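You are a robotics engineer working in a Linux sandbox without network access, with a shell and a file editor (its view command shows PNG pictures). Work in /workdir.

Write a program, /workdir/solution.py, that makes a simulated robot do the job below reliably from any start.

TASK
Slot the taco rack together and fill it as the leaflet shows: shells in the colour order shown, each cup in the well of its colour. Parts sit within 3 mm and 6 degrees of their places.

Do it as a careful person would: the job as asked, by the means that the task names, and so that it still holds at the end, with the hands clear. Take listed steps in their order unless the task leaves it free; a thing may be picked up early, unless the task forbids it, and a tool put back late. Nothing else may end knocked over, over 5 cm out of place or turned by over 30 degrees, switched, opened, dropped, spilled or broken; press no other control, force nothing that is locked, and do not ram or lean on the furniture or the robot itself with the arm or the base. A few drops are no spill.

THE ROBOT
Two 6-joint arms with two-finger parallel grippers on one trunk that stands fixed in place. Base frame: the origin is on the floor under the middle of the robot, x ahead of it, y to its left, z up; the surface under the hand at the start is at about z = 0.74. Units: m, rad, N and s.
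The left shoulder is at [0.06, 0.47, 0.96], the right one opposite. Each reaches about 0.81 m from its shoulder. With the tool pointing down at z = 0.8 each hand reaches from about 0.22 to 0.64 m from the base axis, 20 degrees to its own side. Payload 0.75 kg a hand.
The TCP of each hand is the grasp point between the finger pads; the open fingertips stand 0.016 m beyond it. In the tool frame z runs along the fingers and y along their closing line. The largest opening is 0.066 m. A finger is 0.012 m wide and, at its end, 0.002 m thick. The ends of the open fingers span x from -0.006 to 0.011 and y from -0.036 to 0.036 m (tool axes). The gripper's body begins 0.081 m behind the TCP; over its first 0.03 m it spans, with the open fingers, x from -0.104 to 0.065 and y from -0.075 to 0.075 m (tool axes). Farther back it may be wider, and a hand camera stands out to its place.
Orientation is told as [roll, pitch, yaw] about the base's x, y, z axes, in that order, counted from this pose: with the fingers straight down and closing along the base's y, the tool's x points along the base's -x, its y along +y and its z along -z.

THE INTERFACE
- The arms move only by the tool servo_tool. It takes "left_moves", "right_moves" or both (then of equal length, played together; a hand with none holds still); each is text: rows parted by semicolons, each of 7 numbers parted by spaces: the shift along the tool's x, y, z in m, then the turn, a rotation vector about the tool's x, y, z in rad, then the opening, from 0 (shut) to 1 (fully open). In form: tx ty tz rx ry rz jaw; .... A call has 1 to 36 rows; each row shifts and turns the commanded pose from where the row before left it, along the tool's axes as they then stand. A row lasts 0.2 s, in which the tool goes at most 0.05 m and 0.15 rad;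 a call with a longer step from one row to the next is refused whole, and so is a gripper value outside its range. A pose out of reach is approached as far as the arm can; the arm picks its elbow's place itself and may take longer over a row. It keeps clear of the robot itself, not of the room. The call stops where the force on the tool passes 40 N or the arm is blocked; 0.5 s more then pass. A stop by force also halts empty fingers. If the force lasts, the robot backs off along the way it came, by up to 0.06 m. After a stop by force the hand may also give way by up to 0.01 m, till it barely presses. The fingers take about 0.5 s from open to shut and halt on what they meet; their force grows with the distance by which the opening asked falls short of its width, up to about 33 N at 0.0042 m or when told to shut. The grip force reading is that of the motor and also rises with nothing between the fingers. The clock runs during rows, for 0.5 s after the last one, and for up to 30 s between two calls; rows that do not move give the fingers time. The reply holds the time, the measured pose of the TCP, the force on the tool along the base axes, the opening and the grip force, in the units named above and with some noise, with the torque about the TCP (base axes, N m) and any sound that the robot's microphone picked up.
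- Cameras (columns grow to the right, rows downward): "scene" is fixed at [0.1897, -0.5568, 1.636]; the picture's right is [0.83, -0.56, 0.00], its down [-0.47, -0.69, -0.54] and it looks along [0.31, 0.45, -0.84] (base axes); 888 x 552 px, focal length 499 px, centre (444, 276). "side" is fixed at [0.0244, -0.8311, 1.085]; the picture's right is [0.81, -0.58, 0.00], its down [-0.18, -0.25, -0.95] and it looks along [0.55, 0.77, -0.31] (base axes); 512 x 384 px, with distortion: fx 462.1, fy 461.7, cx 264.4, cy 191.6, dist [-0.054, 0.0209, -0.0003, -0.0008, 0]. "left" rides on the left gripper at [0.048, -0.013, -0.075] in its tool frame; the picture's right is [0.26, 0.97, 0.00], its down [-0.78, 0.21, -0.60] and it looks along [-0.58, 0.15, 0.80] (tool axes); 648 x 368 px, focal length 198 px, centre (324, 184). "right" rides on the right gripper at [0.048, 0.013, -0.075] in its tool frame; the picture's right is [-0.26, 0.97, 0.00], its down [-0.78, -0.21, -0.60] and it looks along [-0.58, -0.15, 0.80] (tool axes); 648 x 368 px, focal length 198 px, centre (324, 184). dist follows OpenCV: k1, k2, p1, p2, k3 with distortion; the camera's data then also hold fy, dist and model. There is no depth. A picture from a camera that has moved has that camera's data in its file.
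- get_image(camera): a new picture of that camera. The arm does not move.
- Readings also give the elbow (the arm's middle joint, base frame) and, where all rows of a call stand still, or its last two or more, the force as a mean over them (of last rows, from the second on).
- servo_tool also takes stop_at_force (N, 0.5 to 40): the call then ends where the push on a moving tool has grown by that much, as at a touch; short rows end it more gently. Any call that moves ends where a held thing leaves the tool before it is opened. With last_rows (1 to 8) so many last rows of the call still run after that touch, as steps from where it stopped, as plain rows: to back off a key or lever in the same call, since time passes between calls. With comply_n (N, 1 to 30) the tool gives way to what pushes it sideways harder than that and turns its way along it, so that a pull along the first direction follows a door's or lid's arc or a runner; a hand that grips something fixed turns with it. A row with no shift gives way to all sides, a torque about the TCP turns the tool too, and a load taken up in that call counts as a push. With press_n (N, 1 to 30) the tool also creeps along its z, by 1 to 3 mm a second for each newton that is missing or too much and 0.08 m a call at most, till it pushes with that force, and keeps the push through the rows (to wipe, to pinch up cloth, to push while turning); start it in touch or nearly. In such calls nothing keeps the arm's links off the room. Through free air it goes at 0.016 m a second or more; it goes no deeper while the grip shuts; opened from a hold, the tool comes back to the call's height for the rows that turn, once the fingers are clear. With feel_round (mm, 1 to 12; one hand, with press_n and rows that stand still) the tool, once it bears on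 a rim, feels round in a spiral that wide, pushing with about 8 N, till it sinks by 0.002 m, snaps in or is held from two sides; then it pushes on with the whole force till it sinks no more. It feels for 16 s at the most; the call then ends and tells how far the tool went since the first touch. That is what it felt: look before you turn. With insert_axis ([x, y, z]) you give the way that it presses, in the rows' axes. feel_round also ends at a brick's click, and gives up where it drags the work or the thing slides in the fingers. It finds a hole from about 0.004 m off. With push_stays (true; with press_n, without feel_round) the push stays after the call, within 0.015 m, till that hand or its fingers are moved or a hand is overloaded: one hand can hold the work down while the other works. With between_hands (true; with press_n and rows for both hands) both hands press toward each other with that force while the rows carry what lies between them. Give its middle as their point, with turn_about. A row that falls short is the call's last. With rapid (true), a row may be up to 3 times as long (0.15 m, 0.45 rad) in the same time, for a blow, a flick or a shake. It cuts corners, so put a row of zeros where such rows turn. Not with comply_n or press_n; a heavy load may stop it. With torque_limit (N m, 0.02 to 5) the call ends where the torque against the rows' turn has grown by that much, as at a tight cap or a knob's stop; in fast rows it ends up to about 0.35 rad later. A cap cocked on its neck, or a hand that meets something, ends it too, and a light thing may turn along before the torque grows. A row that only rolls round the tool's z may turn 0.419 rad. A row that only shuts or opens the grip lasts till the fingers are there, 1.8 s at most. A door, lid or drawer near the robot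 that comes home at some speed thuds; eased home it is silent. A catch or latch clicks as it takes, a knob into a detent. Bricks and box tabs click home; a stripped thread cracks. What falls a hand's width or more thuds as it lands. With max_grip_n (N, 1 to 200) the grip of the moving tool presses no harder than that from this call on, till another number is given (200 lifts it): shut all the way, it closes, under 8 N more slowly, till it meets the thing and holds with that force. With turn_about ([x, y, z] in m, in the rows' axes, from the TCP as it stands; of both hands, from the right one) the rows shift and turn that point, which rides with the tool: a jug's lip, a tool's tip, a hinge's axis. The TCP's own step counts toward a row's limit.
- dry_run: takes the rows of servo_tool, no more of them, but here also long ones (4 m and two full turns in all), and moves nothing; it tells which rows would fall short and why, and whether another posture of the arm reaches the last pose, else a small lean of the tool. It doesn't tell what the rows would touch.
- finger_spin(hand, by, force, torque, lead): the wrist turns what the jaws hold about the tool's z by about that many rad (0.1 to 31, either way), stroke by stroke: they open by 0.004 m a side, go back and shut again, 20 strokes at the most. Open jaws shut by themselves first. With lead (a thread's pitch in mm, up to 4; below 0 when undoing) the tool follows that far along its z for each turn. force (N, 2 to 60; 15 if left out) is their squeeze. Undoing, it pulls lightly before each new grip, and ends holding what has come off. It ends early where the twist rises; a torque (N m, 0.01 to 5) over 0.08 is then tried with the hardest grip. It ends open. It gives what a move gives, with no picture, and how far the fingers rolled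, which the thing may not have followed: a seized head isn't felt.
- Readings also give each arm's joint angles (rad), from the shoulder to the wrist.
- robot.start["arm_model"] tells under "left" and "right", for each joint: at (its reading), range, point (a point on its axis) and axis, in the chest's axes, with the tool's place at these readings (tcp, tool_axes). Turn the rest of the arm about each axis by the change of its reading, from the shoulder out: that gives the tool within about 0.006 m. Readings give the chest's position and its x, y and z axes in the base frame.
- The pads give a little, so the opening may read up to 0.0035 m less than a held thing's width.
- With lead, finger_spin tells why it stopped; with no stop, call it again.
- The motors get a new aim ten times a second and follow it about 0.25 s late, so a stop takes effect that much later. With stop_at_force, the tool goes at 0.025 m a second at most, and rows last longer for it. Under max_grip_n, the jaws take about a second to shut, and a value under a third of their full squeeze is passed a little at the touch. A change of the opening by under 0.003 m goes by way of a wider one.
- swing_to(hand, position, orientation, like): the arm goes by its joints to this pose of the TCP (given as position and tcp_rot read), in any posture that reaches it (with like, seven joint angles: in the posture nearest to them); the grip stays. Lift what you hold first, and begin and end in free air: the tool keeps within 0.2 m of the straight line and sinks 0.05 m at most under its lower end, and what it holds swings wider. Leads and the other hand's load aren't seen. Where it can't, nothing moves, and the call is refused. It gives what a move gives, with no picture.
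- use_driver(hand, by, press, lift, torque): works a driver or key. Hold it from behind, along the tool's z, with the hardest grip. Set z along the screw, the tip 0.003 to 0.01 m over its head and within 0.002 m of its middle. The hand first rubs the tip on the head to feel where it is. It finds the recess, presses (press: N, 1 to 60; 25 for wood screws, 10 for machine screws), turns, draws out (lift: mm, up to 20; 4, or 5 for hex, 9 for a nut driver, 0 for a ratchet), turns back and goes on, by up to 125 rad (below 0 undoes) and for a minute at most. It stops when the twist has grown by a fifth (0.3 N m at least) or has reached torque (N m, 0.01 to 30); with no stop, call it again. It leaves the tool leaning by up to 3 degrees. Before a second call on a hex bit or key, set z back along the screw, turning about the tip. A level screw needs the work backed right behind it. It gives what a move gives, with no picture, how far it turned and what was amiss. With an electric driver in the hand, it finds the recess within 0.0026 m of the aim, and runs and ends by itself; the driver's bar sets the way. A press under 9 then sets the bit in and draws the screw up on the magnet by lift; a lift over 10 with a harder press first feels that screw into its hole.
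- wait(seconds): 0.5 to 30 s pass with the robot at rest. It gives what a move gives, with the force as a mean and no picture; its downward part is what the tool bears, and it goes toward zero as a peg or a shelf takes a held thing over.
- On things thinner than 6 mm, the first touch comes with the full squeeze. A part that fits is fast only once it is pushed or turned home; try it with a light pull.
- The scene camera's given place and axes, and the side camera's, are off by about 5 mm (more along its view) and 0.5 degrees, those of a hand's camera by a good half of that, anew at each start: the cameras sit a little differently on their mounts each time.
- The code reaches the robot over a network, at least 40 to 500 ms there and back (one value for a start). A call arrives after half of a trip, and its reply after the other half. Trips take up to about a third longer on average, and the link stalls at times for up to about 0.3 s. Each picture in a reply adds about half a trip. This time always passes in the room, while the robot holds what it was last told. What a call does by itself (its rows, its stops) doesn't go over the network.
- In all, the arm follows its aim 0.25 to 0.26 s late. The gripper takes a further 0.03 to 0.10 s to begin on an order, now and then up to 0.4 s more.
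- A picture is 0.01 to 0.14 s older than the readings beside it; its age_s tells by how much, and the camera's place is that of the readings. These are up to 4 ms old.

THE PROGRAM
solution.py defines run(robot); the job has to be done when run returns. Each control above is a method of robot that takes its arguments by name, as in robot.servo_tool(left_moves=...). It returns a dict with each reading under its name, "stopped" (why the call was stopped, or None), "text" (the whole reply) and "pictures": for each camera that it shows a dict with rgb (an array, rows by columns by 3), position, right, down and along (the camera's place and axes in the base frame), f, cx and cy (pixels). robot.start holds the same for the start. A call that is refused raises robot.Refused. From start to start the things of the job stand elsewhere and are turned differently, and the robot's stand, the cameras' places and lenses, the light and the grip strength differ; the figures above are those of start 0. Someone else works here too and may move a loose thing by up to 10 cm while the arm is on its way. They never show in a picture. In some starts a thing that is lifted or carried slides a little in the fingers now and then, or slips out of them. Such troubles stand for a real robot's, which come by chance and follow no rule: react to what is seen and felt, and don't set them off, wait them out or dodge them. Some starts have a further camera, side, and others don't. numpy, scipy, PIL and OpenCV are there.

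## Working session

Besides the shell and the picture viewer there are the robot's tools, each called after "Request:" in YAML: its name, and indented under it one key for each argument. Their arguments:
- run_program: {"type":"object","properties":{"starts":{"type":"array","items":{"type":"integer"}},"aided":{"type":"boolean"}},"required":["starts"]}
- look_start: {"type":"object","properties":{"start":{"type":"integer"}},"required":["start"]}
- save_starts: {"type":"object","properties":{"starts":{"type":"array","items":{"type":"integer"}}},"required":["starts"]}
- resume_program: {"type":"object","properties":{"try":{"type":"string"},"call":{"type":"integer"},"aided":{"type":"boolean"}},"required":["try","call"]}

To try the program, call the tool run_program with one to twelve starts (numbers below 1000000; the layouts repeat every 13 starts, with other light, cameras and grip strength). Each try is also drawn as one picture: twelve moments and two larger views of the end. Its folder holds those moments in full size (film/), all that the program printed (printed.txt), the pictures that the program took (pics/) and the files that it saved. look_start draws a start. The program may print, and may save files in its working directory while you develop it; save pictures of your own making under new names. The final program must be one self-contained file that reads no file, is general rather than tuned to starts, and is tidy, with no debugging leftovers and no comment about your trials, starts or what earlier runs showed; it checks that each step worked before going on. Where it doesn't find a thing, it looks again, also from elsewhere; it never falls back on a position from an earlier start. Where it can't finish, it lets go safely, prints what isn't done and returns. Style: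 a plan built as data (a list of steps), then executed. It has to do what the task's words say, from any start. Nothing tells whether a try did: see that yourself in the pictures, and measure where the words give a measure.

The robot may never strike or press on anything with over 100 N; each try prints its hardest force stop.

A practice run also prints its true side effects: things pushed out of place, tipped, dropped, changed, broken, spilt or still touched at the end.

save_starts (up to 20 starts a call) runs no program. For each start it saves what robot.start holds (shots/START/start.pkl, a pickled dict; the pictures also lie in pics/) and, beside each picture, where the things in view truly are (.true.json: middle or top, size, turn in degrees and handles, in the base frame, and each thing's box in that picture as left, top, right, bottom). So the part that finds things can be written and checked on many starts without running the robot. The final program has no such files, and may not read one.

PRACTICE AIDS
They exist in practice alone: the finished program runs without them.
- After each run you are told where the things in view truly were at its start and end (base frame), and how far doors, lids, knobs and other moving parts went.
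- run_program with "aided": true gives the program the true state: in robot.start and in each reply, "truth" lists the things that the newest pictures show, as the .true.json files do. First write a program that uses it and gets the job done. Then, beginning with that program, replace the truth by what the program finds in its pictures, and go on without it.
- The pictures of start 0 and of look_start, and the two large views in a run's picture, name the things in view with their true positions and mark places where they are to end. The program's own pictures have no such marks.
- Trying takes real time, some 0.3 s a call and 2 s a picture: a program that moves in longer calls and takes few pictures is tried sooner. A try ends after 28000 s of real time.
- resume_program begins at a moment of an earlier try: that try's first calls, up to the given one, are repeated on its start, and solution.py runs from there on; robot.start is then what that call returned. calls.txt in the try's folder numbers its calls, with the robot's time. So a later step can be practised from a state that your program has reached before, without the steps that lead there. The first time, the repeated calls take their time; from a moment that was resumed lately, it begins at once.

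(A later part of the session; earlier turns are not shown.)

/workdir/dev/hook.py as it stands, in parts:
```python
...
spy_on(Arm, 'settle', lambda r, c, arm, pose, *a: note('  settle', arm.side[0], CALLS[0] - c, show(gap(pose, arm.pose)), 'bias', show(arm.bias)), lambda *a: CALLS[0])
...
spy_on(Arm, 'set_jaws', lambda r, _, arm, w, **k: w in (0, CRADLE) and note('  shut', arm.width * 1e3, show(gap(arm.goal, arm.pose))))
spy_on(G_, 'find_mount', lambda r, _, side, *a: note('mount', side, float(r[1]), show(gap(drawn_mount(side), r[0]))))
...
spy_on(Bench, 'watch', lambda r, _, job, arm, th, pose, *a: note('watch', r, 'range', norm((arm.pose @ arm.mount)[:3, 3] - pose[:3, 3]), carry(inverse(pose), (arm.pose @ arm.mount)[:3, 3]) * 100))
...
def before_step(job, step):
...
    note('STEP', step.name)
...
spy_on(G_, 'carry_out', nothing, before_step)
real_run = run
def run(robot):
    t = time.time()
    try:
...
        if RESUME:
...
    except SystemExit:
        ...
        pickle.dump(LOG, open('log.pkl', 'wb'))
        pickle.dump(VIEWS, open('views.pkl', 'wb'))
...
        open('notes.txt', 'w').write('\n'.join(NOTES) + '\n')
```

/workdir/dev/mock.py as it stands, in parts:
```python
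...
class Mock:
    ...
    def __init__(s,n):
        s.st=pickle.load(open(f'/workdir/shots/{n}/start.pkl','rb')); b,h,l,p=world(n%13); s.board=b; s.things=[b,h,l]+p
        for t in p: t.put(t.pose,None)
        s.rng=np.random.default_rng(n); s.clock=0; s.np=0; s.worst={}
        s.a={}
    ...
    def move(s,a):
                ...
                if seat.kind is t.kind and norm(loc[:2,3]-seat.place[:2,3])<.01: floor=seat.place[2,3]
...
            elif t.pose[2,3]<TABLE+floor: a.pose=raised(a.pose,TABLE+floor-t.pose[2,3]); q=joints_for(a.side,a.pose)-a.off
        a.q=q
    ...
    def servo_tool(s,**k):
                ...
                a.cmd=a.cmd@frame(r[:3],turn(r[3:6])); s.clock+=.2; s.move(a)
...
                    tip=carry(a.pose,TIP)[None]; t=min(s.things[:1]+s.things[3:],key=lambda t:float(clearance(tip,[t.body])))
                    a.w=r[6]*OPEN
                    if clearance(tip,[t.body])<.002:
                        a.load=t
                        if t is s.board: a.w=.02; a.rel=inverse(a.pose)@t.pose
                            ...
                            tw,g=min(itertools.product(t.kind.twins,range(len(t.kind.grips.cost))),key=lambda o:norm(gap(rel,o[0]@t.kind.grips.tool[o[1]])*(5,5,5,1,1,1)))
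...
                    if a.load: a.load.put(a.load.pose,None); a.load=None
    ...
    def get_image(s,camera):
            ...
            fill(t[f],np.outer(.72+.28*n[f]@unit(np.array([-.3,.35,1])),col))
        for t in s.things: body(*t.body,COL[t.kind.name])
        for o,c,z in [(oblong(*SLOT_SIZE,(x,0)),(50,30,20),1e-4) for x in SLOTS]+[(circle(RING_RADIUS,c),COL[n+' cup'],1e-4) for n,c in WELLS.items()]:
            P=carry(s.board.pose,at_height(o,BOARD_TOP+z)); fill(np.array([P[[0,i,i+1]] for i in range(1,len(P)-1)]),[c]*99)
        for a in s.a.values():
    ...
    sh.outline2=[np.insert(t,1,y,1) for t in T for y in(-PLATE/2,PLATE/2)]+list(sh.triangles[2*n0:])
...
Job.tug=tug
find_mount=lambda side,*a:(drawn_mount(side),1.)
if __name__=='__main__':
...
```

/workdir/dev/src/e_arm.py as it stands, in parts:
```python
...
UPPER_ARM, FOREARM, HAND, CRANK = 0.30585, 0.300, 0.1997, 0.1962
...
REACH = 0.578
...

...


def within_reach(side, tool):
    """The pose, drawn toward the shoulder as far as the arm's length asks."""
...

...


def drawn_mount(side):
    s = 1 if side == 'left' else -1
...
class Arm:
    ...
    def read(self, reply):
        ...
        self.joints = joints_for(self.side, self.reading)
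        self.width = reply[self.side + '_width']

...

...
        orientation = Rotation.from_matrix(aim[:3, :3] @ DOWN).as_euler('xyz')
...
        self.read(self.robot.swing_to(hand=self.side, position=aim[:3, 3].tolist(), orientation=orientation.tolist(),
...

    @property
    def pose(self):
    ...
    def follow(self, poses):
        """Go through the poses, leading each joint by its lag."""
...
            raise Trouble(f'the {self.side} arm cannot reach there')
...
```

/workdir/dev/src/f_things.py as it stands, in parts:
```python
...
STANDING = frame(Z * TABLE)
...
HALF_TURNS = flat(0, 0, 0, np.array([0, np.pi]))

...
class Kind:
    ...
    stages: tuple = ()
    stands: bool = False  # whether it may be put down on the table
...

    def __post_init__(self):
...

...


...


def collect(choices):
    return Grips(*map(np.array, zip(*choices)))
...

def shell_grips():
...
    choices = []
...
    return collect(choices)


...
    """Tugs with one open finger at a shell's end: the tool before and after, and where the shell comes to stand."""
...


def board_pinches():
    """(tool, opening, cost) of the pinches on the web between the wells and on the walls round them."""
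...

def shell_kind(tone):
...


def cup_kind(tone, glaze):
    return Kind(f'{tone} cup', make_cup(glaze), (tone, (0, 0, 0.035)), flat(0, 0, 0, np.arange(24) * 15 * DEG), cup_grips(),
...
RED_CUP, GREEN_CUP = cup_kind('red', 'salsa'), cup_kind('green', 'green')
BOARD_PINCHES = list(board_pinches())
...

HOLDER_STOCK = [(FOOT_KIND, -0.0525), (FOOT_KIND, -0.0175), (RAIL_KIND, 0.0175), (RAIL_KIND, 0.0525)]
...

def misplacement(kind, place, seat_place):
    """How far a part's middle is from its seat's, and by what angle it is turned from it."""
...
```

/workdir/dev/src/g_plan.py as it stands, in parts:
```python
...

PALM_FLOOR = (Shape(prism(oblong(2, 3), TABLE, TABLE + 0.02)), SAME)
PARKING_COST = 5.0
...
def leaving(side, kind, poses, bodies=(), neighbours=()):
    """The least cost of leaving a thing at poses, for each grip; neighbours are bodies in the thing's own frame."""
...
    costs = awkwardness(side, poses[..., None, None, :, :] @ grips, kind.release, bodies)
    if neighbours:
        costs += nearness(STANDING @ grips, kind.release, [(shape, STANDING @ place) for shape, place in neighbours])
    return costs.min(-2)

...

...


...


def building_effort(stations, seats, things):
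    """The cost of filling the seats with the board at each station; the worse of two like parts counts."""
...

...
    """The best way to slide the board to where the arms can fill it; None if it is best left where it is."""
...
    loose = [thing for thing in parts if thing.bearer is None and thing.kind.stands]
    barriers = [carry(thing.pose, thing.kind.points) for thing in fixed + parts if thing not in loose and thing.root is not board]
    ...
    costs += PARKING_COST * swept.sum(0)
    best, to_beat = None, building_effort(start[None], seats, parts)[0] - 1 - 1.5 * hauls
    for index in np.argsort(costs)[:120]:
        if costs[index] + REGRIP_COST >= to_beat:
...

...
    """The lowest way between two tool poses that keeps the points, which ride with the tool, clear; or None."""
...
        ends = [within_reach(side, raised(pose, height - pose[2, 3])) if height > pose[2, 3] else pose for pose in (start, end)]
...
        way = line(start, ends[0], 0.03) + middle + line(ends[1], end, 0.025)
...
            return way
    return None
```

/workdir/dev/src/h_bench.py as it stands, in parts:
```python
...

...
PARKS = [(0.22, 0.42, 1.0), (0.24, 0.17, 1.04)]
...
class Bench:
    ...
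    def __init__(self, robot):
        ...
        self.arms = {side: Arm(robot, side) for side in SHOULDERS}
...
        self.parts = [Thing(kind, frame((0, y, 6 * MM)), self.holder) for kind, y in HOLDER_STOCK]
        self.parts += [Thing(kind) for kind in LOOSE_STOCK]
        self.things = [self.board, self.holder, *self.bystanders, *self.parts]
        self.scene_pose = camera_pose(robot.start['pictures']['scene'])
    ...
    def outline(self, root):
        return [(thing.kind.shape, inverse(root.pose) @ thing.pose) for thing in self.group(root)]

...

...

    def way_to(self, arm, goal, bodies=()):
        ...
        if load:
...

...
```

```bash
cd /workdir/dev && export OMP_NUM_THREADS=1 OPENBLAS_NUM_THREADS=1 && cat > /tmp/a.py <<'E'
exec(open('/workdir/dev/ed.py').read())
ed('e',"JOINT_LOW = np.array([-2.9, -1.7, 0.1, -2.9, 0.15, -2.85])\nJOINT_HIGH = np.array([2.9, 1.2, 3.0, 2.9, 2.12, 2.85])",
"JOINT_LOW = np.array([-2.9, -1.7, 0.1, -2.1, 0.27, -2.85])\nJOINT_HIGH = np.array([2.9, 1.14, 3.0, 2.1, 2.12, 2.85])",
"def within_reach(side, tool):",'''def smooth(side, poses):
    """Whether the arm can go through the poses with no joint having to jump."""
    return abs(np.diff(joints_for(side, np.array(poses)), axis=0)).max(initial=0) < 0.4


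def within_reach(side, tool):''',
"def drawn_mount(side):",'''def joint_route(side, start, end, pace=0.08):
    """Poses on the way on which all joints turn evenly."""
    first, last = joints_for(side, np.array([start, end]))
    count = int(np.ceil(1.5 * max(*abs(last - first) * (1.6, 1.6, 1.2, 1, 1, 0.8), 1e-6) / pace))
    return [tool_at(side, first + (last - first) * share) for share in shares(count)]


def drawn_mount(side):''',
"        self.width, self.angles = reply[self.side + '_width'], list(reply[self.side + '_joint angles'])","        self.width = reply[self.side + '_width']",
("    def regain_track(self):","    @property"),'''    def swing(self, pose):
        """Go to a pose by the joints, through free air; the commanded pose is known again after that."""
        joints = joints_for(self.side, pose) - self.offsets
        aim = tool_at(self.side, joints + lag(joints, 0))
        orientation = Rotation.from_matrix(aim[:3, :3] @ DOWN).as_euler('xyz')
        posture = np.insert(joints * (-self.sign, 1, 1, -self.sign, 1, -self.sign), 2, 0)
        self.read(self.robot.swing_to(hand=self.side, position=aim[:3, 3].tolist(), orientation=orientation.tolist(),
                                      like=posture.tolist()))
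        self.aim, self.goal, self.passed, self.bias, self.on_track = aim, pose, joints, np.zeros(6), True

''',
"        if np.isinf(strain(self.side, np.array(poses), spare=1)).any():","        if np.isinf(strain(self.side, np.array(poses[-1:]), spare=1)).any() or not smooth(self.side, poses):")

ed('f',"WALL_LEAN = np.arctan(0.13)\n","CRADLE = 0.0322\n",
"    stands: bool = False  # whether it may be put down on the table\n",
"""    stands: bool = False  # whether it may be put down on the table
    cradle: float = 0.0  # the opening at which it hangs between the fingers, if it must not be squeezed
    play: tuple = (2, 0.6, 2, 1.2, 3, 0.8)  # how far it may be off in the fingers, in mm and degrees on its own axes
""",
("def pinch(point","def collect("),'''def pinch(point, tilt, heading=0.0):
    """The tool's pose with its fingertips at a point, closing across the heading."""
    return pointing(point, heading, tilt) @ frame(-TIP)


def squared(place):
    """A held thing's place in the tool frame, put midway between the pads and parallel to them."""
    across = place[:3, 1]
    return frame(place[:3, 3] * (1, 0, 1), turn(np.cross(across, Y * np.sign(across[1]))) @ place[:3, :3])


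''',
("def shell_grips():","def board_pinches"),'''def shell_grips():
    """A shell is brittle. The fingers close loosely round it, and as they rise its flared rims lodge between them."""
    choices = []
    for tilt in (0, 12, 24, 35, 45, 52):
        rims = np.array([-8.8 if tilt else 2.5, 0, -2]) * MM
        held = pointing((0, 0, 0.061), 0, tilt * DEG) @ frame(-rims)
        choices.append((raised(held, -15 * MM), held, (tilt / 18) ** 2))
    return collect(choices)


def shell_tugs():
    """(tool, stroke, where the shell comes to lie) of the tugs with one open finger at a shell's end."""
    for end, wall, skew, tilt in itertools.product(HALF_TURNS, (1, -1), (0, 20, 40), (20, 33, 45)):
        heading = wall * skew * DEG
        tool = flat(-0.068, wall * 0.010, 0.008, heading) @ pinch((0.012, wall * (0.009 - OPEN / 2), 0), tilt * DEG)
        stroke = frame(about(Z, heading / 3) @ Y * -wall * 0.055)
        swung = flat(0.05, 0, 0, wall * 22 * DEG) @ frame(X * -0.05)
        yield end @ tool, end @ stroke @ tool, end @ swung @ end


''',
("def shell_kind(tone):","def cup_kind"),'''def shell_kind(tone):
    return Kind(f'{tone} shell', make_shell(tone), (tone, (0, 0, 0.03)), HALF_TURNS, shell_grips(), 0.045, 0.038,
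                (CRADLE - 1.6 * MM, CRADLE + 1.4 * MM), over(38), (Stage([over(9)], 0.016), Stage([over(-4)], 2.2 * MM)),
                stands=True, cradle=CRADLE, play=(3, 0.8, 4, 2, 4, 1.5))


''',
"BOARD_PINCHES = list(board_pinches())\n","BOARD_PINCHES = list(board_pinches())\nSHELL_TUGS = list(shell_tugs())\n",
'"""(tool, stroke, where the shell comes to lie) of the tugs with one open finger at a shell\'s end."""',
'"""Tugs with one open finger at a shell\'s end: the tool before and after, and where the shell comes to stand."""')

ed('g',"TABLE, TABLE + 0.03)), SAME)","TABLE, TABLE + 0.02)), SAME)",
("    helds, index = np.unique","    costs = awkwardness(side, poses"),"    grips = kind.twins[:, None] @ kind.grips.held\n",
"    return costs.min(-2)[..., index.ravel()]","    return costs.min(-2)",
"def building_effort(",'''def remoteness(kind, pose):
    """How far the nearer arm must stretch to take a thing with the fingers tilted most."""
    tools = pose @ kind.twins @ kind.grips.tool[-1]
    return min(np.linalg.norm(wrist_of(side, tools), axis=-1).min() for side in SHOULDERS)


def best_tug(thing, bodies):
    """(cost, side, tug) of the tug that best swings a shell toward where it can be taken."""
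    kind, pose, options = thing.kind, thing.pose, []
    for side, tug in itertools.product(SHOULDERS, SHELL_TUGS):
        tools, after = pose @ np.array([between(*tug[:2], share) for share in (0, 0.5, 1)]), pose @ tug[2]
        cost = awkwardness(side, tools, OPEN, bodies).max()
        if np.isfinite(cost):
            gain = remoteness(kind, pose) - remoteness(kind, after)
            cost += min(*(taking(arm, kind, after, bodies).min() for arm in SHOULDERS), 40 - gain / 0.003 if gain > 0.003 else np.inf)
            cost += crowding(clearance(carry(after, kind.points), bodies[len(FURNITURE):]), 3 * MM, 0.025)
        options.append((cost, side, tug))
    return min(options, key=lambda option: option[0])


def building_effort(''',
"def plan_haul(board, seats, parts, fixed, seed):","def plan_haul(board, seats, parts, fixed, hauls):",
"    rng = np.random.default_rng(seed)\n","    rng = np.random.default_rng(hauls)\n",
"building_effort(start[None], seats, parts)[0] - 2\n","building_effort(start[None], seats, parts)[0] - 1 - 1.5 * hauls\n",
("def clear_way(",None),'''def clear_way(side, start, end, points, bodies, routes, margin=0.022):
    """The lowest way between two tool poses that keeps the points, which ride with the tool, clear; or None."""
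    for height, router in itertools.product(np.arange(min(start[2, 3], end[2, 3]), TABLE + 0.36, 0.02), routes):
        ends = [within_reach(side, raised(pose, height - pose[2, 3])) if height > pose[2, 3] else pose for pose in (start, end)]
        middle = router(side, *ends)
        way = line(start, ends[0], 0.03) + middle + line(ends[1], end, 0.025)
        if (np.isfinite(strain(side, np.array(way), spare=1)).all() and smooth(side, way)
                and clearance(carry(np.array([ends[0]] + middle), points), bodies).min() > margin):
            return way
    return None
''')

ed('h',"REGION = grid((0.17, 0.86), (-0.62, 0.5), 6 * MM)","REGION = grid((0.17, 0.86), (-0.66, 0.5), 6 * MM)",
"        self.board, self.holder, self.leaflet = Thing(BOARD_KIND), Thing(HOLDER_KIND), Thing(LEAFLET_KIND)\n",
"        self.board, self.holder = Thing(BOARD_KIND), Thing(HOLDER_KIND)\n        self.bystanders = [Thing(TURNTABLE_KIND), Thing(LEAFLET_KIND)]\n",
"[self.board, self.holder, self.leaflet] + self.parts","[self.board, self.holder, *self.bystanders, *self.parts]",
" for thing in self.group(root) if len(thing.kind.shape.tone)]"," for thing in self.group(root)]",
("    def way_to(self","    def clear_viewpoints"),'''    def missing(self):
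        return [thing for thing in self.things if thing.lost and thing not in self.bystanders]

    def way_to(self, arm, goal, bodies=()):
        """A clear way for a hand, or None; and points on the hand and on its load."""
        load, points = self.load(arm), hand_points(max(arm.width, arm.jaw * OPEN))
        if load:
            points = np.vstack([points, carry(load.place, load.kind.points)])
        floor = [(PALM_FLOOR[0], raised(SAME, 0.06))] if self.missing() else []
        routes = [route] if load and load.kind.stands else [route, joint_route]
        return clear_way(arm.side, arm.goal, goal, points, [*FURNITURE, *floor, *self.bodies(load), *bodies], routes), points

    def in_the_way(self, other, poses, points):
        """Whether an arm comes near the points on their way through the poses, and nearer than it is at first."""
        rooms = clearance(carry(np.array(poses), points), other.bodies)
        return rooms.min() < min(0.025, rooms[0] - 2 * MM)

    def travel(self, arm, goal, then=()):
        """Take a hand to a pose through free air; the other arm makes room for that, and for the poses after it."""
        way, points = self.way_to(arm, goal)
        if way is None and not self.load(arm):
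            self.park(arm)
            way, points = self.way_to(arm, goal)
        if way is None:
            raise Trouble(f'the {arm.side} arm has no clear way')
        other = self.other(arm)
        if self.in_the_way(other, [*way, *then], points) and not self.load(other):
            self.park(other)
        arm.follow(way)

    def park(self, arm, spot=PARKS[0]):
        goal = pointing(np.multiply(spot, (1, arm.sign, 1)), 0)
        if arm.on_track and norm(gap(arm.goal, goal)) < 0.01:
            return
        way = arm.on_track and (self.way_to(arm, goal, self.other(arm).bodies)[0] or self.way_to(arm, goal)[0])
        if way:
            arm.follow(way)
        else:
            self.lift_clear(arm)
            arm.swing(goal)

    def lift_clear(self, arm, height=0.15):
        rise = TABLE + height - carry(arm.goal, TIP)[2]
        if rise > 0:
            arm.shift(within_reach(arm.side, raised(arm.goal, rise)), 0.015)

''',
("        yaws = (-0.5, 0.5) if thing is self.leaflet","    def vacant"),'''        yaws = {LEAFLET_KIND: (-0.5, 0.5), TURNTABLE_KIND: (0, 0.01)}.get(kind, (0, 2 * np.pi / len(kind.twins)))
        found = spot(picture, self.outline(thing), [(STANDING, yaws)], kind.key, region, others, 5 if kind.stands else 3)
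        if len(kind.twins) > 2:
            ring = at_height(circle(0.040), 0.03)
            found = [(merit * (1 - excess(lookup(picture.tone('wood'), picture.project(carry(pose, ring))).mean(), 0.4, 0.6)), pose)
                     for merit, pose in found]
        return [(merit, level(pose)) for merit, pose in found]

''',
("    def survey(self):","    def fit_near"),'''    def survey(self, needed=None):
        """Look for the things whose places are not known, until those that are needed are found."""
        needed, seen = needed or self.missing(), {thing.kind: [] for thing in self.things if thing.lost}
        if not any(thing.lost for thing in needed):
            return
        for count, picture in enumerate(self.outlooks()):
            for kind, found in seen.items():
                missing = [thing for thing in self.things if thing.lost and thing.kind is kind]
                if missing:
                    found += self.candidates(picture, missing[0])
                for thing in missing:
                    merit, pose = max((place for place in found if self.vacant(thing, place[1])),
                                      key=lambda place: place[0], default=(0, None))
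                    if merit > (SURE if count < 2 and thing in self.parts else LIKELY):
                        thing.place, thing.lost = pose, False
            if not any(thing.lost for thing in needed):
                return
        raise Trouble('not found: ' + ', '.join(thing.kind.name for thing in needed if thing.lost))

''',
"self.travel(arm, pointing((0.26, 0.33 * arm.sign, 0.90), -0.9 * arm.sign))","self.travel(arm, pointing((0.29, 0.22 * arm.sign, 0.885), 0, -22 * DEG))",
"        seen_from_afar, sightings = self.board.pose, []\n","        self.survey([self.board])\n        seen_from_afar, sightings = self.board.pose, []\n",
"        if np.sort(misfits)[-2] > 3:","        if np.median(misfits.reshape(2, -1), axis=1).max() > 3:")

ed('i',"        out = way_out(tool) * (top + 0.012 - carry(grip, TIP)[2])","        out = Z * (top + 0.012 - carry(grip, TIP)[2])",
("    def holds(self","    def stop_over"),'''    def pick(self, thing, choice):
        arm, kind = self.arms[choice.side], thing.kind
        self.close_in(arm, thing, choice.tool, kind.jaws, 2 * kind.middle[2])
        arm.set_jaws(kind.cradle)
        if not kind.widths[0] < arm.width < kind.widths[1]:
            raise Trouble(f'the fingers missed the {kind.name}')
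        thing.place, thing.bearer = inverse(kind.grips.held[choice.grip]), arm
        arm.shift(within_reach(arm.side, raised(arm.goal, 0.055 if kind.cradle else 0.04)), 0.01)
        if not self.holds(arm, thing):
            raise Trouble(f'the {kind.name} did not come up')
        return arm

    def measure_load(self, arm, thing, pictures):
        thing.place = squared(thing.place)
        pads = frame(carry(arm.pose, TIP), thing.pose[:3, :3])
        play = freedom(thing.pose, pads, thing.kind.play * np.repeat([MM, DEG], 3))
        return self.measure(thing, pictures, np.c_[play, arm.wobble(thing.pose, 0.4)])

    def holds(self, arm, thing):
        """Whether the hand has the thing: the opening tells, but what hangs loosely must also be seen."""
        support = self.measure_load(arm, thing, [arm.look()])
        return thing.kind.widths[0] < arm.width < thing.kind.widths[1] and (support > LIKELY or not thing.kind.cradle)

    def grip_on(self, thing):
        """The tool's pose in a held thing's frame. What hangs can't be levelled by the hand, so it counts as level."""
        tool = thing.bearer.goal
        pose = tool @ thing.place
        return inverse(flat(*pose[:3, 3], yaw_of(pose)) if thing.kind.cradle else pose) @ tool

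    def best_twin(self, arm, thing, pose):
        """The pose, or its twin, at which the arm best leaves what it holds."""
        poses = pose @ thing.kind.twins
        costs = awkwardness(arm.side, poses @ self.grip_on(thing), thing.kind.release, FURNITURE + self.bodies(thing))
        if np.isinf(costs.min()):
            costs = strain(arm.side, poses @ self.grip_on(thing), spare=0.5)
        if np.isinf(costs.min()):
            raise Trouble(f'the {arm.side} arm cannot leave the {thing.kind.name} there')
        return poses[costs.argmin()]

    def let_go(self, arm, thing, bearer):
        if not thing.kind.cradle:
            arm.relax()
        thing.put(thing.pose, bearer)
        for jaws, rise in ((thing.kind.release, 0.012), (thing.kind.jaws, 0.038)):
            arm.set_jaws(jaws)
            arm.shift(within_reach(arm.side, raised(arm.goal, rise)), 0.008)

    def put_down(self, arm, thing, pose):
        tool = self.best_twin(arm, thing, pose) @ self.grip_on(thing)
        self.travel(arm, within_reach(arm.side, raised(tool, 0.025)), [tool])
        arm.shift(raised(tool, -7 * MM if thing.kind.cradle else -3 * MM), 0.006)
        self.let_go(arm, thing, None)
        thing.place = level(thing.place)

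    def tug(self, thing, side, tug):
        """Swing a shell round by its end."""
        arm = self.arms[side]
        self.close_in(arm, thing, tug[0], OPEN, 2 * thing.kind.middle[2])
        arm.shift(thing.pose @ tug[1], 0.007)
        arm.shift(thing.pose @ between(*tug[:2], 0.85), 0.007)
        thing.place = level(thing.pose @ tug[2])
        arm.shift(within_reach(side, raised(arm.goal, 0.08)), 0.015)
        self.sight(arm, arm.look(), thing, ROUGHLY * 1.5)

''',
("            for leg in np.array_split","            arm.relax()"),'''            for leg in np.array_split(haul.way[1:haul.steps + 1], (haul.steps + 3) // 4):
                board, hand = level(self.board.pose), arm.pose
                stops = [arm.goal] + [within_reach(arm.side, pose @ inverse(board) @ arm.goal) for pose in leg]
                arm.follow([pose for a, b in zip(stops, stops[1:]) for pose in steady_line(a, b, 0.009)])
                self.board.place = level(arm.pose @ inverse(hand) @ board)
                self.sight(arm, arm.look(), self.board, NEARLY * (1, 1, 0, 0, 0, 4))
                if np.linalg.norm(carry(self.board.pose, BOARD.corners) - carry(leg[-1], BOARD.corners), axis=1).max() > 0.04:
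                    break
''',
"""        for _ in range(8):
            self.hauls += 1
            haul = plan_haul(self.board, self.open_seats(), self.spare_parts(), [self.holder, self.leaflet], self.hauls)
            if haul is None:
                return
""","""        for _ in range(8):
            self.survey()
            haul = plan_haul(self.board, self.open_seats(), self.spare_parts(), [self.holder, *self.bystanders], self.hauls)
            self.hauls += 1
            if haul is None:
                return
""",
("        end = self.board.pose @ seat.place\n","    def line_up"),'''        for _ in range(8):
            end = self.board.pose @ seat.place
            things = [thing for thing in self.spare_parts() if thing.kind is seat.kind]
            things = [thing for thing in things if thing.bearer is self.board] or things
            options = [(best_carry(seat.kind, thing.pose, end, FURNITURE + self.bodies(thing)), thing) for thing in things]
            choice, thing = min(options, key=lambda option: option[0].cost)
            if choice.cost > 2 * PARKING_COST and seat.kind.stands and self.ease(things, end, choice.cost):
                continue
            if np.isfinite(choice.cost):
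                return self.pick(thing, choice)
            self.bring_board()
        raise Trouble(f'no arm could take a {seat.kind.name} to its place')

    def ease(self, things, end, to_beat):
        """Move one of the things to where it is easier to take to a pose, if that pays; tells whether it did."""
        (cost, spot), thing = min(((self.stop_over(thing, end), thing) for thing in things), key=lambda option: option[0][0])
        if min(cost + PARKING_COST, to_beat) > TUG_COST and thing.kind.cradle:
            options = [(*best_tug(thing, FURNITURE + self.bodies(thing)), thing) for thing in things if thing.bearer is None]
            tug_cost, side, tug, shell = min(options, key=lambda option: option[0], default=(np.inf,) * 4)
            if tug_cost + 2 * PARKING_COST < min(cost + PARKING_COST, to_beat):
                self.tug(shell, side, tug)
                return True
        if cost + PARKING_COST < to_beat:
            self.move_aside(thing, spot)
            return True
        return False

    def check_load(self, arm, thing, watchers):
        """Measure where the held part is; returns its pose in the board's frame."""
        if self.measure_load(arm, thing, self.pictures_of_rack([*watchers, arm])) < LIKELY and not self.holds(arm, thing):
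            raise Trouble(f'the {thing.kind.name} is not in the fingers')
        return inverse(self.board.pose) @ thing.pose

    def tool_for(self, thing, place):
        return self.board.pose @ place @ self.grip_on(thing)

''',
"            if abs(miss[:, :2]).max() < 1.3 * MM and np.ptp(miss[:, 2]) < 3 * MM:","            if abs(miss[:, :2]).max() < 1.3 * MM and (thing.kind.cradle or np.ptp(miss[:, 2]) < 3 * MM):",
"    def install(self, seat):\n","    def install(self, seat):\n        self.survey()\n",
("            load = self.load(arm)\n            if load and not self.holds","Step = namedtuple"),'''            load = self.load(arm)
            if not load and arm.width < 0.058:
                arm.set_jaws(arm.width + 0.008)
            self.lift_clear(arm)
            if load and not self.holds(arm, load):
                load.put(level(load.pose), None)
                load.lost = True
            if not arm.on_track:
                arm.swing(arm.pose)


''',
"            job.survey()\n","",
"GOOD_ENOUGH = (2.3 * MM, 4.8 * DEG)\n","GOOD_ENOUGH = (2.3 * MM, 4.8 * DEG)\nTUG_COST = 25.0\n")

ed('hook.py',"spy_on(Arm, 'set_jaws', lambda r, _, arm, w, **k: w == 0 and","spy_on(Job, 'tug', nothing, lambda job, th, side, tug: note('tug', th.kind.name, side, th.pose[:2, 3] * 100, yaw_of(th.pose) / DEG, 'tilt', np.arccos(-tug[0][2, 2]) / DEG))\nspy_on(Arm, 'swing', nothing, lambda arm, p: note('swing', arm.side))\nspy_on(Arm, 'set_jaws', lambda r, _, arm, w, **k: w in (0, CRADLE) and",
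("def before_step(","spy_on(G_, 'carry_out'"),'''CHECKS, RESUME = {}, None
def checkpoint(job, step):
    ref = lambda b: None if b is None else b.side if isinstance(b, Arm) else job.things.index(b)
    CHECKS[CALLS[0]] = pickle.dumps(dict(step=step.name, call=CALLS[0], hauls=job.hauls, scene_pose=job.scene_pose,
        arms={s: {k: v for k, v in vars(a).items() if k not in ('robot', 'lens')} for s, a in job.arms.items()},
        lens={s: (a.lens.f, a.lens.centre, a.lens.size) for s, a in job.arms.items()},
        things=[(t.place, ref(t.bearer), t.lost) for t in job.things], filled={k: ref(t) for k, t in job.filled.items()}))
def restore(job, d):
    ref = lambda b: None if b is None else job.arms[b] if isinstance(b, str) else job.things[b]
    for s, a in job.arms.items():
        vars(a).update(d['arms'][s]); a.lens = View(SAME, *d['lens'][s])
    for t, (p, b, l) in zip(job.things, d['things']): t.place, t.bearer, t.lost = p, ref(b), l
    job.hauls, job.scene_pose, job.filled = d['hauls'], d['scene_pose'], {k: ref(t) for k, t in d['filled'].items()}
    LOG.extend([LOG[0]] * d['call']); CALLS[0] = d['call']
    job.overview()
def before_step(job, step):
    if RESUME and not CHECKS: restore(job, RESUME)
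    STATE['step'] = step
    checkpoint(job, step)
    note('STEP', step.name)
    if STOP_AFTER is not None and STOP_AFTER in STATE.get('last', ''): raise SystemExit
    STATE['last'] = step.name
spy_on(Job, 'recover', lambda r, _, job: (checkpoint(job, STATE['step']), note('RECOVERED')))
spy_on(Job, 'set_in', nothing, lambda job, *a: (checkpoint(job, STATE['step']), note('SET_IN')))
''',
"    t = time.time()\n    try:\n        real_run(Spy(robot))","""    t = time.time()
    try:
        spy = Spy(robot)
        if RESUME:
            del PLAN[:[s.name for s in PLAN].index(RESUME['step'])]
            blank = dict(rgb=np.zeros((4, 4, 3), np.uint8), f=1, cx=1, cy=1, position=Z, right=X, down=Y, along=Z)
            spy.start = {'pictures': {c: blank for c in ('scene', 'left', 'right')}}
            for s in SHOULDERS: spy.start.update({s + '_position': X, s + '_tcp_rot': X, s + '_width': 0})
        real_run(spy)""",
"        pickle.dump(VIEWS, open('views.pkl', 'wb'))\n","        pickle.dump(VIEWS, open('views.pkl', 'wb'))\n        pickle.dump(CHECKS, open('checks.pkl', 'wb'))\n")
ed('mock.py',"s.things=[b,h,l]+p","s.things=[b,h,l]+p","if r[6]==0 and not a.load and a.w>0:","if (r[6]==0 or abs(r[6]*OPEN-CRADLE)<1e-5) and not a.load and a.w>r[6]*OPEN+1e-5:",
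"                    a.w=0\n                    if clearance(tip,[t.body])<.002:","                    a.w=r[6]*OPEN\n                    if clearance(tip,[t.body])<.002:",
"t.place,t.bearer=inverse(tw@t.kind.grips.held[g])@nudged(SAME,s.rng.normal(0,1,6)*(.001,0,.001,0,.02,0)),a","t.place,t.bearer=inverse(tw@t.kind.grips.held[g])@nudged(SAME,s.rng.normal(0,1,6)*(.001,0,.001,0,.02,0)),a; a.hang=t.place",
"                elif r[6]>0:","                elif r[6]>0 and abs(r[6]*OPEN-CRADLE)>1e-5:",
"            if t.pose[2,3]<TABLE+floor: a.pose","            if t.kind.cradle:\n                t.place=a.hang\n                if t.pose[2,3]<TABLE+floor: t.put(flat(*t.pose[:2,3],TABLE+floor,yaw_of(t.pose)),a)\n            elif t.pose[2,3]<TABLE+floor: a.pose",
"find_mount=lambda","""_tug=Job.tug
def tug(job,thing,side,tg):
    real=min(job.robot.robot.things,key=lambda t:norm(t.pose[:3,3]-thing.pose[:3,3])); ci=job.close_in
    def close(*a): ci(*a); real.place=level(real.pose@tg[2]); del job.close_in
    job.close_in=close; _tug(job,thing,side,tg)
Job.tug=tug
find_mount=lambda""")
E
python /tmp/a.py && cat > res.sh <<'E'
#!/bin/bash
# res.sh RUN CALL [STOP_AFTER text] [extra files]: build a solution that resumes from a checkpoint
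cd /workdir/dev
python - "$1" "$2" "$3" > /tmp/resume.py <<'P'
import pickle,sys,base64
d=pickle.load(open('/workdir/runs/%s/checks.pkl'%sys.argv[1],'rb'))[int(sys.argv[2])]
print('import base64\nRESUME = pickle.loads(base64.b64decode(%r))'%base64.b64encode(d))
if sys.argv[3]: print('STOP_AFTER = %r'%sys.argv[3])
P
shift; shift; shift; ./build.sh /tmp/resume.py "$@"
E
chmod +x res.sh; grep -n "way_out\|WALL_LEAN\|slack_in_hand\|regain_track\|self.leaflet" src/*.py; ./build.sh && (timeout 560 python mock.py 3 > /tmp/o1 2>&1 & timeout 560 python mock.py 6 > /tmp/o2 2>&1; wait); cat /tmp/o1 /tmp/o2 | cut -c1-250
```

```text
2111 ../solution.py
== mock 3
set in a yellow shell in bay 3: no arm could take a yellow shell to its place
set in a yellow shell in bay 3: no arm could take a yellow shell to its place
set in a yellow shell in bay 3: no arm could take a yellow shell to its place
set in a yellow shell in bay 3: no arm could take a yellow shell to its place
set in a yellow shell in bay 3: no arm could take a yellow shell to its place
Not done: set in a yellow shell in bay 3; set in a purple shell in bay 2; set in a purple shell in bay 4; set in the red cup; set in the green cup; take the hands away
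[298 555s] wall 375 cpu 369
pictures 108
== mock 6
set in a yellow shell in bay 1: no arm could take a yellow shell to its place
set in a yellow shell in bay 1: no arm could take a yellow shell to its place
set in a yellow shell in bay 1: no arm could take a yellow shell to its place
set in a yellow shell in bay 1: no arm could take a yellow shell to its place
set in a yellow shell in bay 1: no arm could take a yellow shell to its place
Not done: set in a yellow shell in bay 1; set in a yellow shell in bay 3; set in a purple shell in bay 2; set in a purple shell in bay 4; set in the red cup; set in the green cup; take the hands away
[610 1069s] wall 315 cpu 310
pictures 200
```

```bash
cd /workdir/dev && export OMP_NUM_THREADS=1 OPENBLAS_NUM_THREADS=1 && grep -n "haul\|tug\|pick\|cand turn" /tmp/mock_6.txt | cut -c1-170 | head -16;  grep -n "haul\|tug\|pick" /tmp/mock_3.txt | cut -c1-170 | head -14; cat > ts.py <<'E'
"""offline shell planner test"""
exec(open('/workdir/dev/tp.py').read().split("if __name__")[0])
TT={0:(52,-61),1:(52,-67),2:(53,-67),3:(52.5,-61.5),4:(52,-59),5:(51,-64),6:(52,-51),7:(51,-61),8:(53,-66),9:(53,-63),10:(52,-62),11:(52,-47),12:(53,-61)}
np.set_printoptions(precision=0)
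if __name__=='__main__':
  for n in map(int,sys.argv[1:]):
    b,h,l,p=world(n); tt=Thing(TURNTABLE_KIND,flat(*np.array(TT[n])/100,TABLE,0)); o=[]
    for t in p[4:8]:
        B=FURNITURE+[x.body for x in [tt,h,l]+p if x is not t]; P0=t.place; s=str((t.pose[:2,3]*100).round())
        for k in range(4):
            c=np.min([taking(sd,t.kind,t.pose,B).min(0) for sd in SHOULDERS],0)
            s+=' %.0f@%d'%(c.min(),c.argmin())
            if c.min()<14: break
            cost,side,tug=best_tug(t,B); s+='(r%.0f tug %.0f)'%(remoteness(t.kind,t.pose)*1e3,cost)
            if np.isinf(cost): break
            t.place=t.pose@tug[2]
        t.place=P0; o.append(s)
    print(n,' | '.join(o))
E
python ts.py 0 1 2 3 4 5 6 7 8 9 10 11 12
```

```text
6:[3 0s]   cand turntable 0.30 [ 57 -12] T?
26:[41 102s]   cand turntable 0.31 [ 57 -10] T?
32:[44 110s]   cand turntable 0.55 [54  7] T? | 0.39 [ 54 -10] T? | 0.38 [54 -2] T?
35:[44 110s] haul (42.9, array([43.5,  9.5]), -129, 'right', (0.05, np.float64(0.7741556778080376)), 14, ['green cup'])
36:[44 110s] pick green cup left cost 0.00 grip 1 [36.5  4.2]
53:[81 171s] haul None
55:[81 171s] pick cross foot left cost 0.00 grip 3 [55.3 31.1]
73:[107 206s] pick cross foot left cost 0.00 grip 3 [55.3 34.5]
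91:[134 253s] pick notched rail left cost 0.00 grip 3 [55.3 38. ]
111:[168 310s] pick notched rail left cost 0.94 grip 3 [55.3 41.5]
131:[201 358s] tug yellow shell right [ 51.6 -24.5] 179.07 tilt 20.00
136:[211 379s] tug yellow shell right [ 51.2 -26.4] 157.00 tilt 20.00
141:[221 396s] tug yellow shell right [ 50.1 -28. ] 135.00 tilt 20.00
146:[231 413s] tug yellow shell right [ 51.2 -26.4] 157.01 tilt 20.00
151:[241 430s] tug yellow shell right [ 50.1 -28. ] 135.00 tilt 20.00
156:[251 448s] tug yellow shell right [ 51.2 -26.4] 156.99 tilt 20.00
34:[42 91s] haul (50.6, array([36. , -0.5]), -119, 'right', (0.038, np.float64(1.0)), 14, ['red cup', 'green cup'])
35:[42 91s] pick red cup left cost 0.11 grip 1 [41.6  0.5]
43:[58 122s] pick green cup right cost 0.00 grip 1 [ 36.3 -12.1]
60:[96 193s] haul None
62:[96 193s] pick cross foot left cost 0.00 grip 3 [53.5 22.1]
80:[122 229s] pick cross foot left cost 0.13 grip 4 [54.9 18.9]
98:[149 276s] pick notched rail left cost 0.00 grip 3 [52.  25.3]
118:[184 337s] pick notched rail left cost 0.18 grip 4 [50.5 28.5]
138:[218 389s] tug yellow shell right [ 53.5 -29.1] -176.06 tilt 20.00
143:[229 416s] pick yellow shell right cost 7.92 grip 3 [ 53.3 -31. ]
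151:[244 447s] pick yellow shell left cost 0.00 grip 0 [29. 18.]
169:[273 500s] tug yellow shell right [ 79.  -42.5] 44.94 tilt 45.00
174:[285 532s] tug yellow shell right [ 80.  -44.1] 22.96 tilt 45.00
179:[295 550s] haul None
0 [ 74. -41.] inf@0(r550 tug 7) 5@3 | [ 71. -30.] inf@0(r581 tug 5) 4@3 | [ 46. -31.] 0@0 | [ 55. -44.] 0@0
1 [ 68. -43.] 2@2 | [ 43. -49.] 0@0 | [ 29. -12.] 0@0 | [ 41. -33.] 0@0
2 [ 70. -46.] 3@2 | [ 63. -34.] 0@1 | [ 48. -29.] 0@0 | [ 49. -45.] 0@0
3 [ 79. -42.] inf@0(r622 tug 31) inf@0(r573 tug 15) 14@4 | [ 73. -29.] 12@4 | [ 54. -29.] 0@0 | [ 43. -40.] 0@0
4 [ 40. -27.] 0@0 | [ 64. -38.] 0@1 | [33. -6.] 0@0 | [ 60. -28.] 0@1
5 [ 69. -52.] inf@0(r651 tug 17) 12@4 | [ 73. -36.] 14@4(r526 tug inf) | [ 58. -45.] 0@0 | [ 39. -39.] 0@0
6 [ 54. -36.] 0@0 | [ 71. -29.] inf@0(r665 tug inf) | [ 52. -24.] 0@0 | [ 33. -12.] 0@0
7 [ 63. -45.] 0@1 | [ 67. -29.] 2@2 | [ 50. -28.] 0@0 | [ 43. -41.] 0@0
8 [ 67. -51.] inf@0(r597 tug 3) 2@2 | [ 67. -35.] 2@2 | [ 48. -35.] 0@0 | [ 32. -39.] 1@0
9 [ 70. -40.] 3@2 | [ 63. -29.] 0@1 | [32. -7.] 0@0 | [ 45. -42.] 0@0
10 [ 59. -43.] 0@0 | [ 68. -31.] 7@3 | [ 35. -39.] 0@0 | [ 35. -20.] 0@0
11 [ 60. -28.] 0@1 | [ 63. -16.] 4@3 | [32. -4.] 0@0 | [ 44. -30.] 0@0
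12 [ 62. -46.] 0@1 | [ 66. -34.] 3@2 | [ 36. -29.] 0@0 | [ 50. -34.] 0@0
```

```bash
cd /workdir/dev && export OMP_NUM_THREADS=1 OPENBLAS_NUM_THREADS=1 && cat > /tmp/a.py <<'E'
exec(open('/workdir/dev/ts.py').read().split("if __name__=='__main__':\n  for")[0])
np.set_printoptions(precision=1)
b,h,l,p=world(6); t=p[5]; tt=Thing(TURNTABLE_KIND,flat(*np.array(TT[6])/100,TABLE,0))
print(t.pose[:2,3]*100,yaw_of(t.pose)/DEG)
for name,B in (('none',[]),('tt',[tt]),('leaf',[l]),('sh',[p[4],p[6]])):
    print(name,best_tug(t,FURNITURE+[x.body for x in B])[0])
for i,g in enumerate(SHELL_TUGS):
    T=t.pose@np.array([g[0],g[1]]); r=np.linalg.norm(wrist_of('right',T),axis=-1)
    if r[0]<.6: print(i,r*1e3,strain('right',T),strain('right',raised(T,.05)),nearness(T,OPEN,FURNITURE),(remoteness(t.kind,t.pose)-remoteness(t.kind,t.pose@g[2]))*1e3)
E
python /tmp/a.py
```

```text
[ 71.4 -28.9] 93.0
none 18.36193365542884
tt 18.36193365542884
leaf 18.36193365542884
sh inf
16 [589.5 536.6] [inf  0.] [inf  0.] [0.3 0.3] 78.92493852471505
17 [569.  515.7] [2. 0.] [1.5 0. ] [2.2 2.2] 78.92493852471505
```

```bash
cd /workdir/dev && export OMP_NUM_THREADS=1 OPENBLAS_NUM_THREADS=1 && cat > /tmp/a.py <<'E'
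exec(open('/workdir/dev/ed.py').read())
ed('h',"        middle = carry(pose, [thing.kind.middle[:2].tolist() + [0.01]])\n",
"        core = carry(pose, at_height((np.vstack([thing.kind.sole, thing.kind.middle]) + thing.kind.middle)[:, :2] / 2, 0.01))\n",
"        return (clearance(middle, known) > 5 * MM","        return (clearance(core, known) > 0")
ed('i',"""            self.bring_board()
        raise Trouble(f'no arm could""","""            if not any(self.make_room(thing, end) for thing in things):
                self.bring_board()
        raise Trouble(f'no arm could""",
"    def check_load(",'''    def make_room(self, thing, end):
        """Move a loose thing away from one that can't be got at; tells whether there was one to move."""
        around = (ELBOW_ROOM, level(thing.pose))
        if np.isfinite(min(taking(side, thing.kind, thing.pose, FURNITURE + self.bodies(thing)).min() for side in SHOULDERS)):
            return False
        loose = [other for other in self.spare_parts() if other.bearer is None and other is not thing]
        for other in sorted(loose, key=lambda other: norm(gap(other.pose, thing.pose)[:3])):
            if clearance(carry(other.pose, other.kind.points), [around]) < 0:
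                spot = self.stop_over(other, self.board.pose @ seat_for(other).place, [around])[1]
                if spot is not None:
                    self.move_aside(other, spot)
                    return True
        return False

    def check_load(''',
"make_room(thing, end) for","make_room(thing) for","def make_room(self, thing, end):","def make_room(self, thing):",
"""                seat = next(seat for seat in SEATS if seat.kind is thing.kind)
                spot = self.stop_over(thing, haul.way[-1] @ seat.place,""","""                spot = self.stop_over(thing, haul.way[-1] @ seat_for(thing).place,""",
"TUG_COST = 25.0\n","TUG_COST = 25.0\nELBOW_ROOM = Shape(prism(circle(0.2, count=8), 0, 0.1))\n")
ed('f',"def misplacement(",'''def seat_for(thing):
    return next(seat for seat in SEATS if seat.kind is thing.kind)


def misplacement(''')
ed('mock.py',"real.place=level(real.pose@tg[2])","real.place=level(thing.pose@tg[2]@inverse(thing.pose)@real.pose)",
"        for t in s.things: body(*t.body,COL[t.kind.name])\n","        for t in s.things: body(*t.body,COL[t.kind.name])\n        body(TURNTABLE,flat(.52,-.51 if s.n%13==6 else -.62,TABLE,0),(110,70,45))\n","s.rng=np.random.default_rng(n);","s.n=n; s.rng=np.random.default_rng(n);")
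E
python /tmp/a.py && ./build.sh
```

```text
2130 ../solution.py
```

Request:
run_program:
  starts: [1,4,7,9]
  aided: true

```text
start 1: the program ran to its end; ended at 595 s after 295 calls; force stops 0; side effects: none; picture: runs/024_start1/film.png
truly, at the start (base frame, m): taco board middle [0.622, -0.109, 0.749], turned -90.0 degrees; cross foot middle [0.571, 0.163, 0.767], turned -95.0 degrees; notched rail middle [0.577, 0.233, 0.768], turned -5.0 degrees; cross foot middle [0.568, 0.128, 0.767], turned -95.0 degrees; notched rail middle [0.574, 0.198, 0.768], turned -5.0 degrees; taco shell middle [0.678, -0.427, 0.771], turned 87.0 degrees; taco shell middle [0.433, -0.491, 0.771], turned -112.0 degrees; taco shell middle [0.292, -0.117, 0.771], turned -160.0 degrees; taco shell middle [0.41, -0.331, 0.771], turned -169.0 degrees; guacamole cup middle [0.572, -0.34, 0.76], turned -62.0 degrees; salsa cup middle [0.467, 0.027, 0.76], turned -112.0 degrees; slotted holder middle [0.572, 0.181, 0.751], turned -95.0 degrees
truly, at the end (base frame, m): taco board middle [0.335, -0.063, 0.749], turned -111.0 degrees; cross foot middle [0.389, 0.075, 0.772], turned -111.0 degrees; notched rail middle [0.577, 0.233, 0.768], turned -5.0 degrees; cross foot middle [0.568, 0.128, 0.767], turned -95.0 degrees; notched rail middle [0.574, 0.198, 0.768], turned -5.0 degrees; taco shell middle [0.678, -0.427, 0.771], turned 87.0 degrees; taco shell middle [0.433, -0.491, 0.771], turned -112.0 degrees; taco shell middle [0.237, 0.048, 0.771], turned 164.0 degrees; taco shell middle [0.41, -0.331, 0.771], turned -169.0 degrees; guacamole cup middle [0.572, -0.34, 0.76], turned -62.0 degrees; salsa cup middle [0.312, -0.296, 0.76], turned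 -171.0 degrees; slotted holder middle [0.572, 0.181, 0.751], turned -95.0 degrees; taco rack leaflet middle [0.818, -0.067, 0.873], turned -89.0 degrees
set in the outer cross foot: the cross foot would not go in
set in the outer cross foot: the cross foot does not sit well
set in the outer cross foot: the cross foot does not sit well
set in the outer cross foot: the cross foot does not sit well
set in the outer cross foot: the cross foot does not sit well
Not done: set in the outer cross foot; set in the inner cross foot; set in the first rail; set in the second rail; set in a yellow shell in bay 1; set in a yellow shell in bay 3; set in a purple shell in bay 2; set in a purple shell in bay 4; set in the red cup; set in the green cup; take the hands away
[295 594s] wall 883 cpu 141

start 4: the program ran to its end; ended at 215 s after 69 calls; force stops 0; side effects: taco salsa is still touched; picture: runs/024_start4/film.png
truly, at the start (base frame, m): taco board middle [0.594, -0.055, 0.749], turned 85.0 degrees; cross foot middle [0.457, 0.241, 0.767], turned -110.0 degrees; notched rail middle [0.481, 0.307, 0.768], turned -20.0 degrees; cross foot middle [0.446, 0.208, 0.767], turned -110.0 degrees; notched rail middle [0.469, 0.274, 0.768], turned -20.0 degrees; taco shell middle [0.401, -0.274, 0.771], turned -179.0 degrees; taco shell middle [0.645, -0.378, 0.771], turned -108.0 degrees; taco shell middle [0.328, -0.058, 0.771], turned -169.0 degrees; taco shell middle [0.599, -0.285, 0.771], turned -86.0 degrees; guacamole cup middle [0.442, 0.106, 0.76], turned 164.0 degrees; salsa cup middle [0.439, -0.103, 0.76], turned -33.0 degrees; slotted holder middle [0.463, 0.258, 0.751], turned -110.0 degrees
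truly, at the end (base frame, m): taco board middle [0.594, -0.055, 0.749], turned 85.0 degrees; cross foot middle [0.457, 0.241, 0.767], turned -110.0 degrees; notched rail middle [0.481, 0.307, 0.768], turned -20.0 degrees; cross foot middle [0.446, 0.208, 0.767], turned -110.0 degrees; notched rail middle [0.469, 0.274, 0.768], turned -20.0 degrees; taco shell middle [0.401, -0.274, 0.771], turned -179.0 degrees; taco shell middle [0.645, -0.378, 0.771], turned -108.0 degrees; taco shell middle [0.246, -0.146, 0.771], turned -134.0 degrees; taco shell middle [0.513, -0.299, 0.771], turned -86.0 degrees; guacamole cup middle [0.442, 0.106, 0.76], turned 164.0 degrees; salsa cup middle [0.238, 0.147, 0.898], turned -18.0 degrees; slotted holder middle [0.463, 0.258, 0.751], turned -110.0 degrees; crank middle [0.38, 0.768, 0.795], turned -90.0 degrees
bring the board within reach: the right arm stopped: out of reach
eturn (abs(carry(inverse(poses), points)[..., :2]) - np.array(BOARD_SIZE[:2]) / 2).max(-1).min(-1)
           ~~~~~~~~~~~~~~~~~~~~~~~~~~~~~~~~~~~~~~~~~~~~~~~~~~~~~~~~~~~~~~~~~~~~~~~~~~~~~~~~~~~~~~~~^^^^
    return umr_minimum(a, axis, None, out, keepdims, initial, where)
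ValueError: zero-size array to reduction operation minimum which has no identity

[69 215s] wall 309 cpu 73

start 7: the program ran to its end; ended at 725 s after 278 calls; force stops 0; side effects: taco shell2 is still touched; picture: runs/024_start7/film.png
truly, at the start (base frame, m): taco board middle [0.43, 0.017, 0.749], turned 6.0 degrees; cross foot middle [0.433, 0.231, 0.767], turned -78.0 degrees; notched rail middle [0.418, 0.299, 0.768], turned 12.0 degrees; cross foot middle [0.44, 0.196, 0.767], turned -78.0 degrees; notched rail middle [0.425, 0.265, 0.768], turned 12.0 degrees; taco shell middle [0.628, -0.449, 0.771], turned 63.0 degrees; taco shell middle [0.673, -0.29, 0.771], turned 87.0 degrees; taco shell middle [0.502, -0.281, 0.771], turned 92.0 degrees; taco shell middle [0.426, -0.408, 0.771], turned -123.0 degrees; guacamole cup middle [0.497, -0.199, 0.76], turned -17.0 degrees; salsa cup middle [0.339, -0.226, 0.76], turned 157.0 degrees; slotted holder middle [0.429, 0.248, 0.751], turned -78.0 degrees
truly, at the end (base frame, m): taco board middle [0.39, -0.009, 0.749], turned -15.0 degrees; cross foot middle [0.464, -0.029, 0.772], turned 165.0 degrees; notched rail middle [0.363, 0.029, 0.78], turned -15.0 degrees; cross foot middle [0.246, 0.029, 0.772], turned 165.0 degrees; notched rail middle [0.347, -0.029, 0.78], turned -15.0 degrees; taco shell middle [0.628, -0.449, 0.771], turned 63.0 degrees; taco shell middle [0.673, -0.29, 0.771], turned 87.0 degrees; taco shell middle [0.282, 0.018, 0.85], turned 166.0 degrees; taco shell middle [0.426, -0.408, 0.771], turned -123.0 degrees; guacamole cup middle [0.497, -0.199, 0.76], turned -17.0 degrees; salsa cup middle [0.339, -0.226, 0.76], turned 157.0 degrees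; slotted holder middle [0.428, 0.25, 0.751], turned -77.0 degrees
set in the outer cross foot: the cross foot does not sit well
set in the inner cross foot: the left arm has no clear way
set in a yellow shell in bay 1: the board is not where it was
set in a yellow shell in bay 1: the board is not where it was
set in a yellow shell in bay 1: the board is not where it was
set in a yellow shell in bay 1: the board is not where it was
set in a yellow shell in bay 1: the board is not where it was
Not done: set in a yellow shell in bay 1; set in a yellow shell in bay 3; set in a purple shell in bay 2; set in a purple shell in bay 4; set in the red cup; set in the green cup; take the hands away
[278 725s] wall 1057 cpu 186

start 9: the program ran to its end; ended at 1099 s after 695 calls; force stops 0; side effects: taco shell2 is still touched; picture: runs/024_start9/film.png
truly, at the start (base frame, m): taco board middle [0.59, -0.06, 0.749], turned -82.0 degrees; cross foot middle [0.504, 0.257, 0.767], turned -107.0 degrees; notched rail middle [0.524, 0.324, 0.768], turned -17.0 degrees; cross foot middle [0.494, 0.223, 0.767], turned -107.0 degrees; notched rail middle [0.514, 0.29, 0.768], turned -17.0 degrees; taco shell middle [0.702, -0.399, 0.771], turned -67.0 degrees; taco shell middle [0.626, -0.293, 0.771], turned -94.0 degrees; taco shell middle [0.317, -0.073, 0.771], turned 7.0 degrees; taco shell middle [0.454, -0.424, 0.771], turned 71.0 degrees; guacamole cup middle [0.436, -0.245, 0.76], turned 70.0 degrees; salsa cup middle [0.435, 0.127, 0.76], turned 74.0 degrees; slotted holder middle [0.509, 0.273, 0.751], turned -107.0 degrees
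truly, at the end (base frame, m): taco board middle [0.365, 0.011, 0.749], turned -102.0 degrees; cross foot middle [0.349, -0.064, 0.772], turned -102.0 degrees; notched rail middle [0.402, 0.04, 0.78], turned -102.0 degrees; cross foot middle [0.396, 0.157, 0.772], turned -102.0 degrees; notched rail middle [0.343, 0.052, 0.78], turned -102.0 degrees; taco shell middle [0.702, -0.399, 0.771], turned -67.0 degrees; taco shell middle [0.626, -0.293, 0.771], turned -94.0 degrees; taco shell middle [0.39, 0.118, 0.839], turned 78.0 degrees; taco shell middle [0.454, -0.424, 0.771], turned 71.0 degrees; guacamole cup middle [0.436, -0.245, 0.76], turned 70.0 degrees; salsa cup middle [0.367, 0.253, 0.76], turned 105.0 degrees; slotted holder middle [0.509, 0.275, 0.751], turned -106.0 degrees; taco rack leaflet middle [0.812, -0.013, 0.873], turned -90.0 degrees
set in a yellow shell in bay 1: the yellow shell would not go in
set in a yellow shell in bay 1: the yellow shell would not go in
set in a yellow shell in bay 1: the yellow shell would not go in
set in a yellow shell in bay 1: the yellow shell would not go in
set in a yellow shell in bay 1: the yellow shell would not go in
Not done: set in a yellow shell in bay 1; set in a yellow shell in bay 3; set in a purple shell in bay 2; set in a purple shell in bay 4; set in the red cup; set in the green cup; take the hands away
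[695 1099s] wall 1855 cpu 262
```

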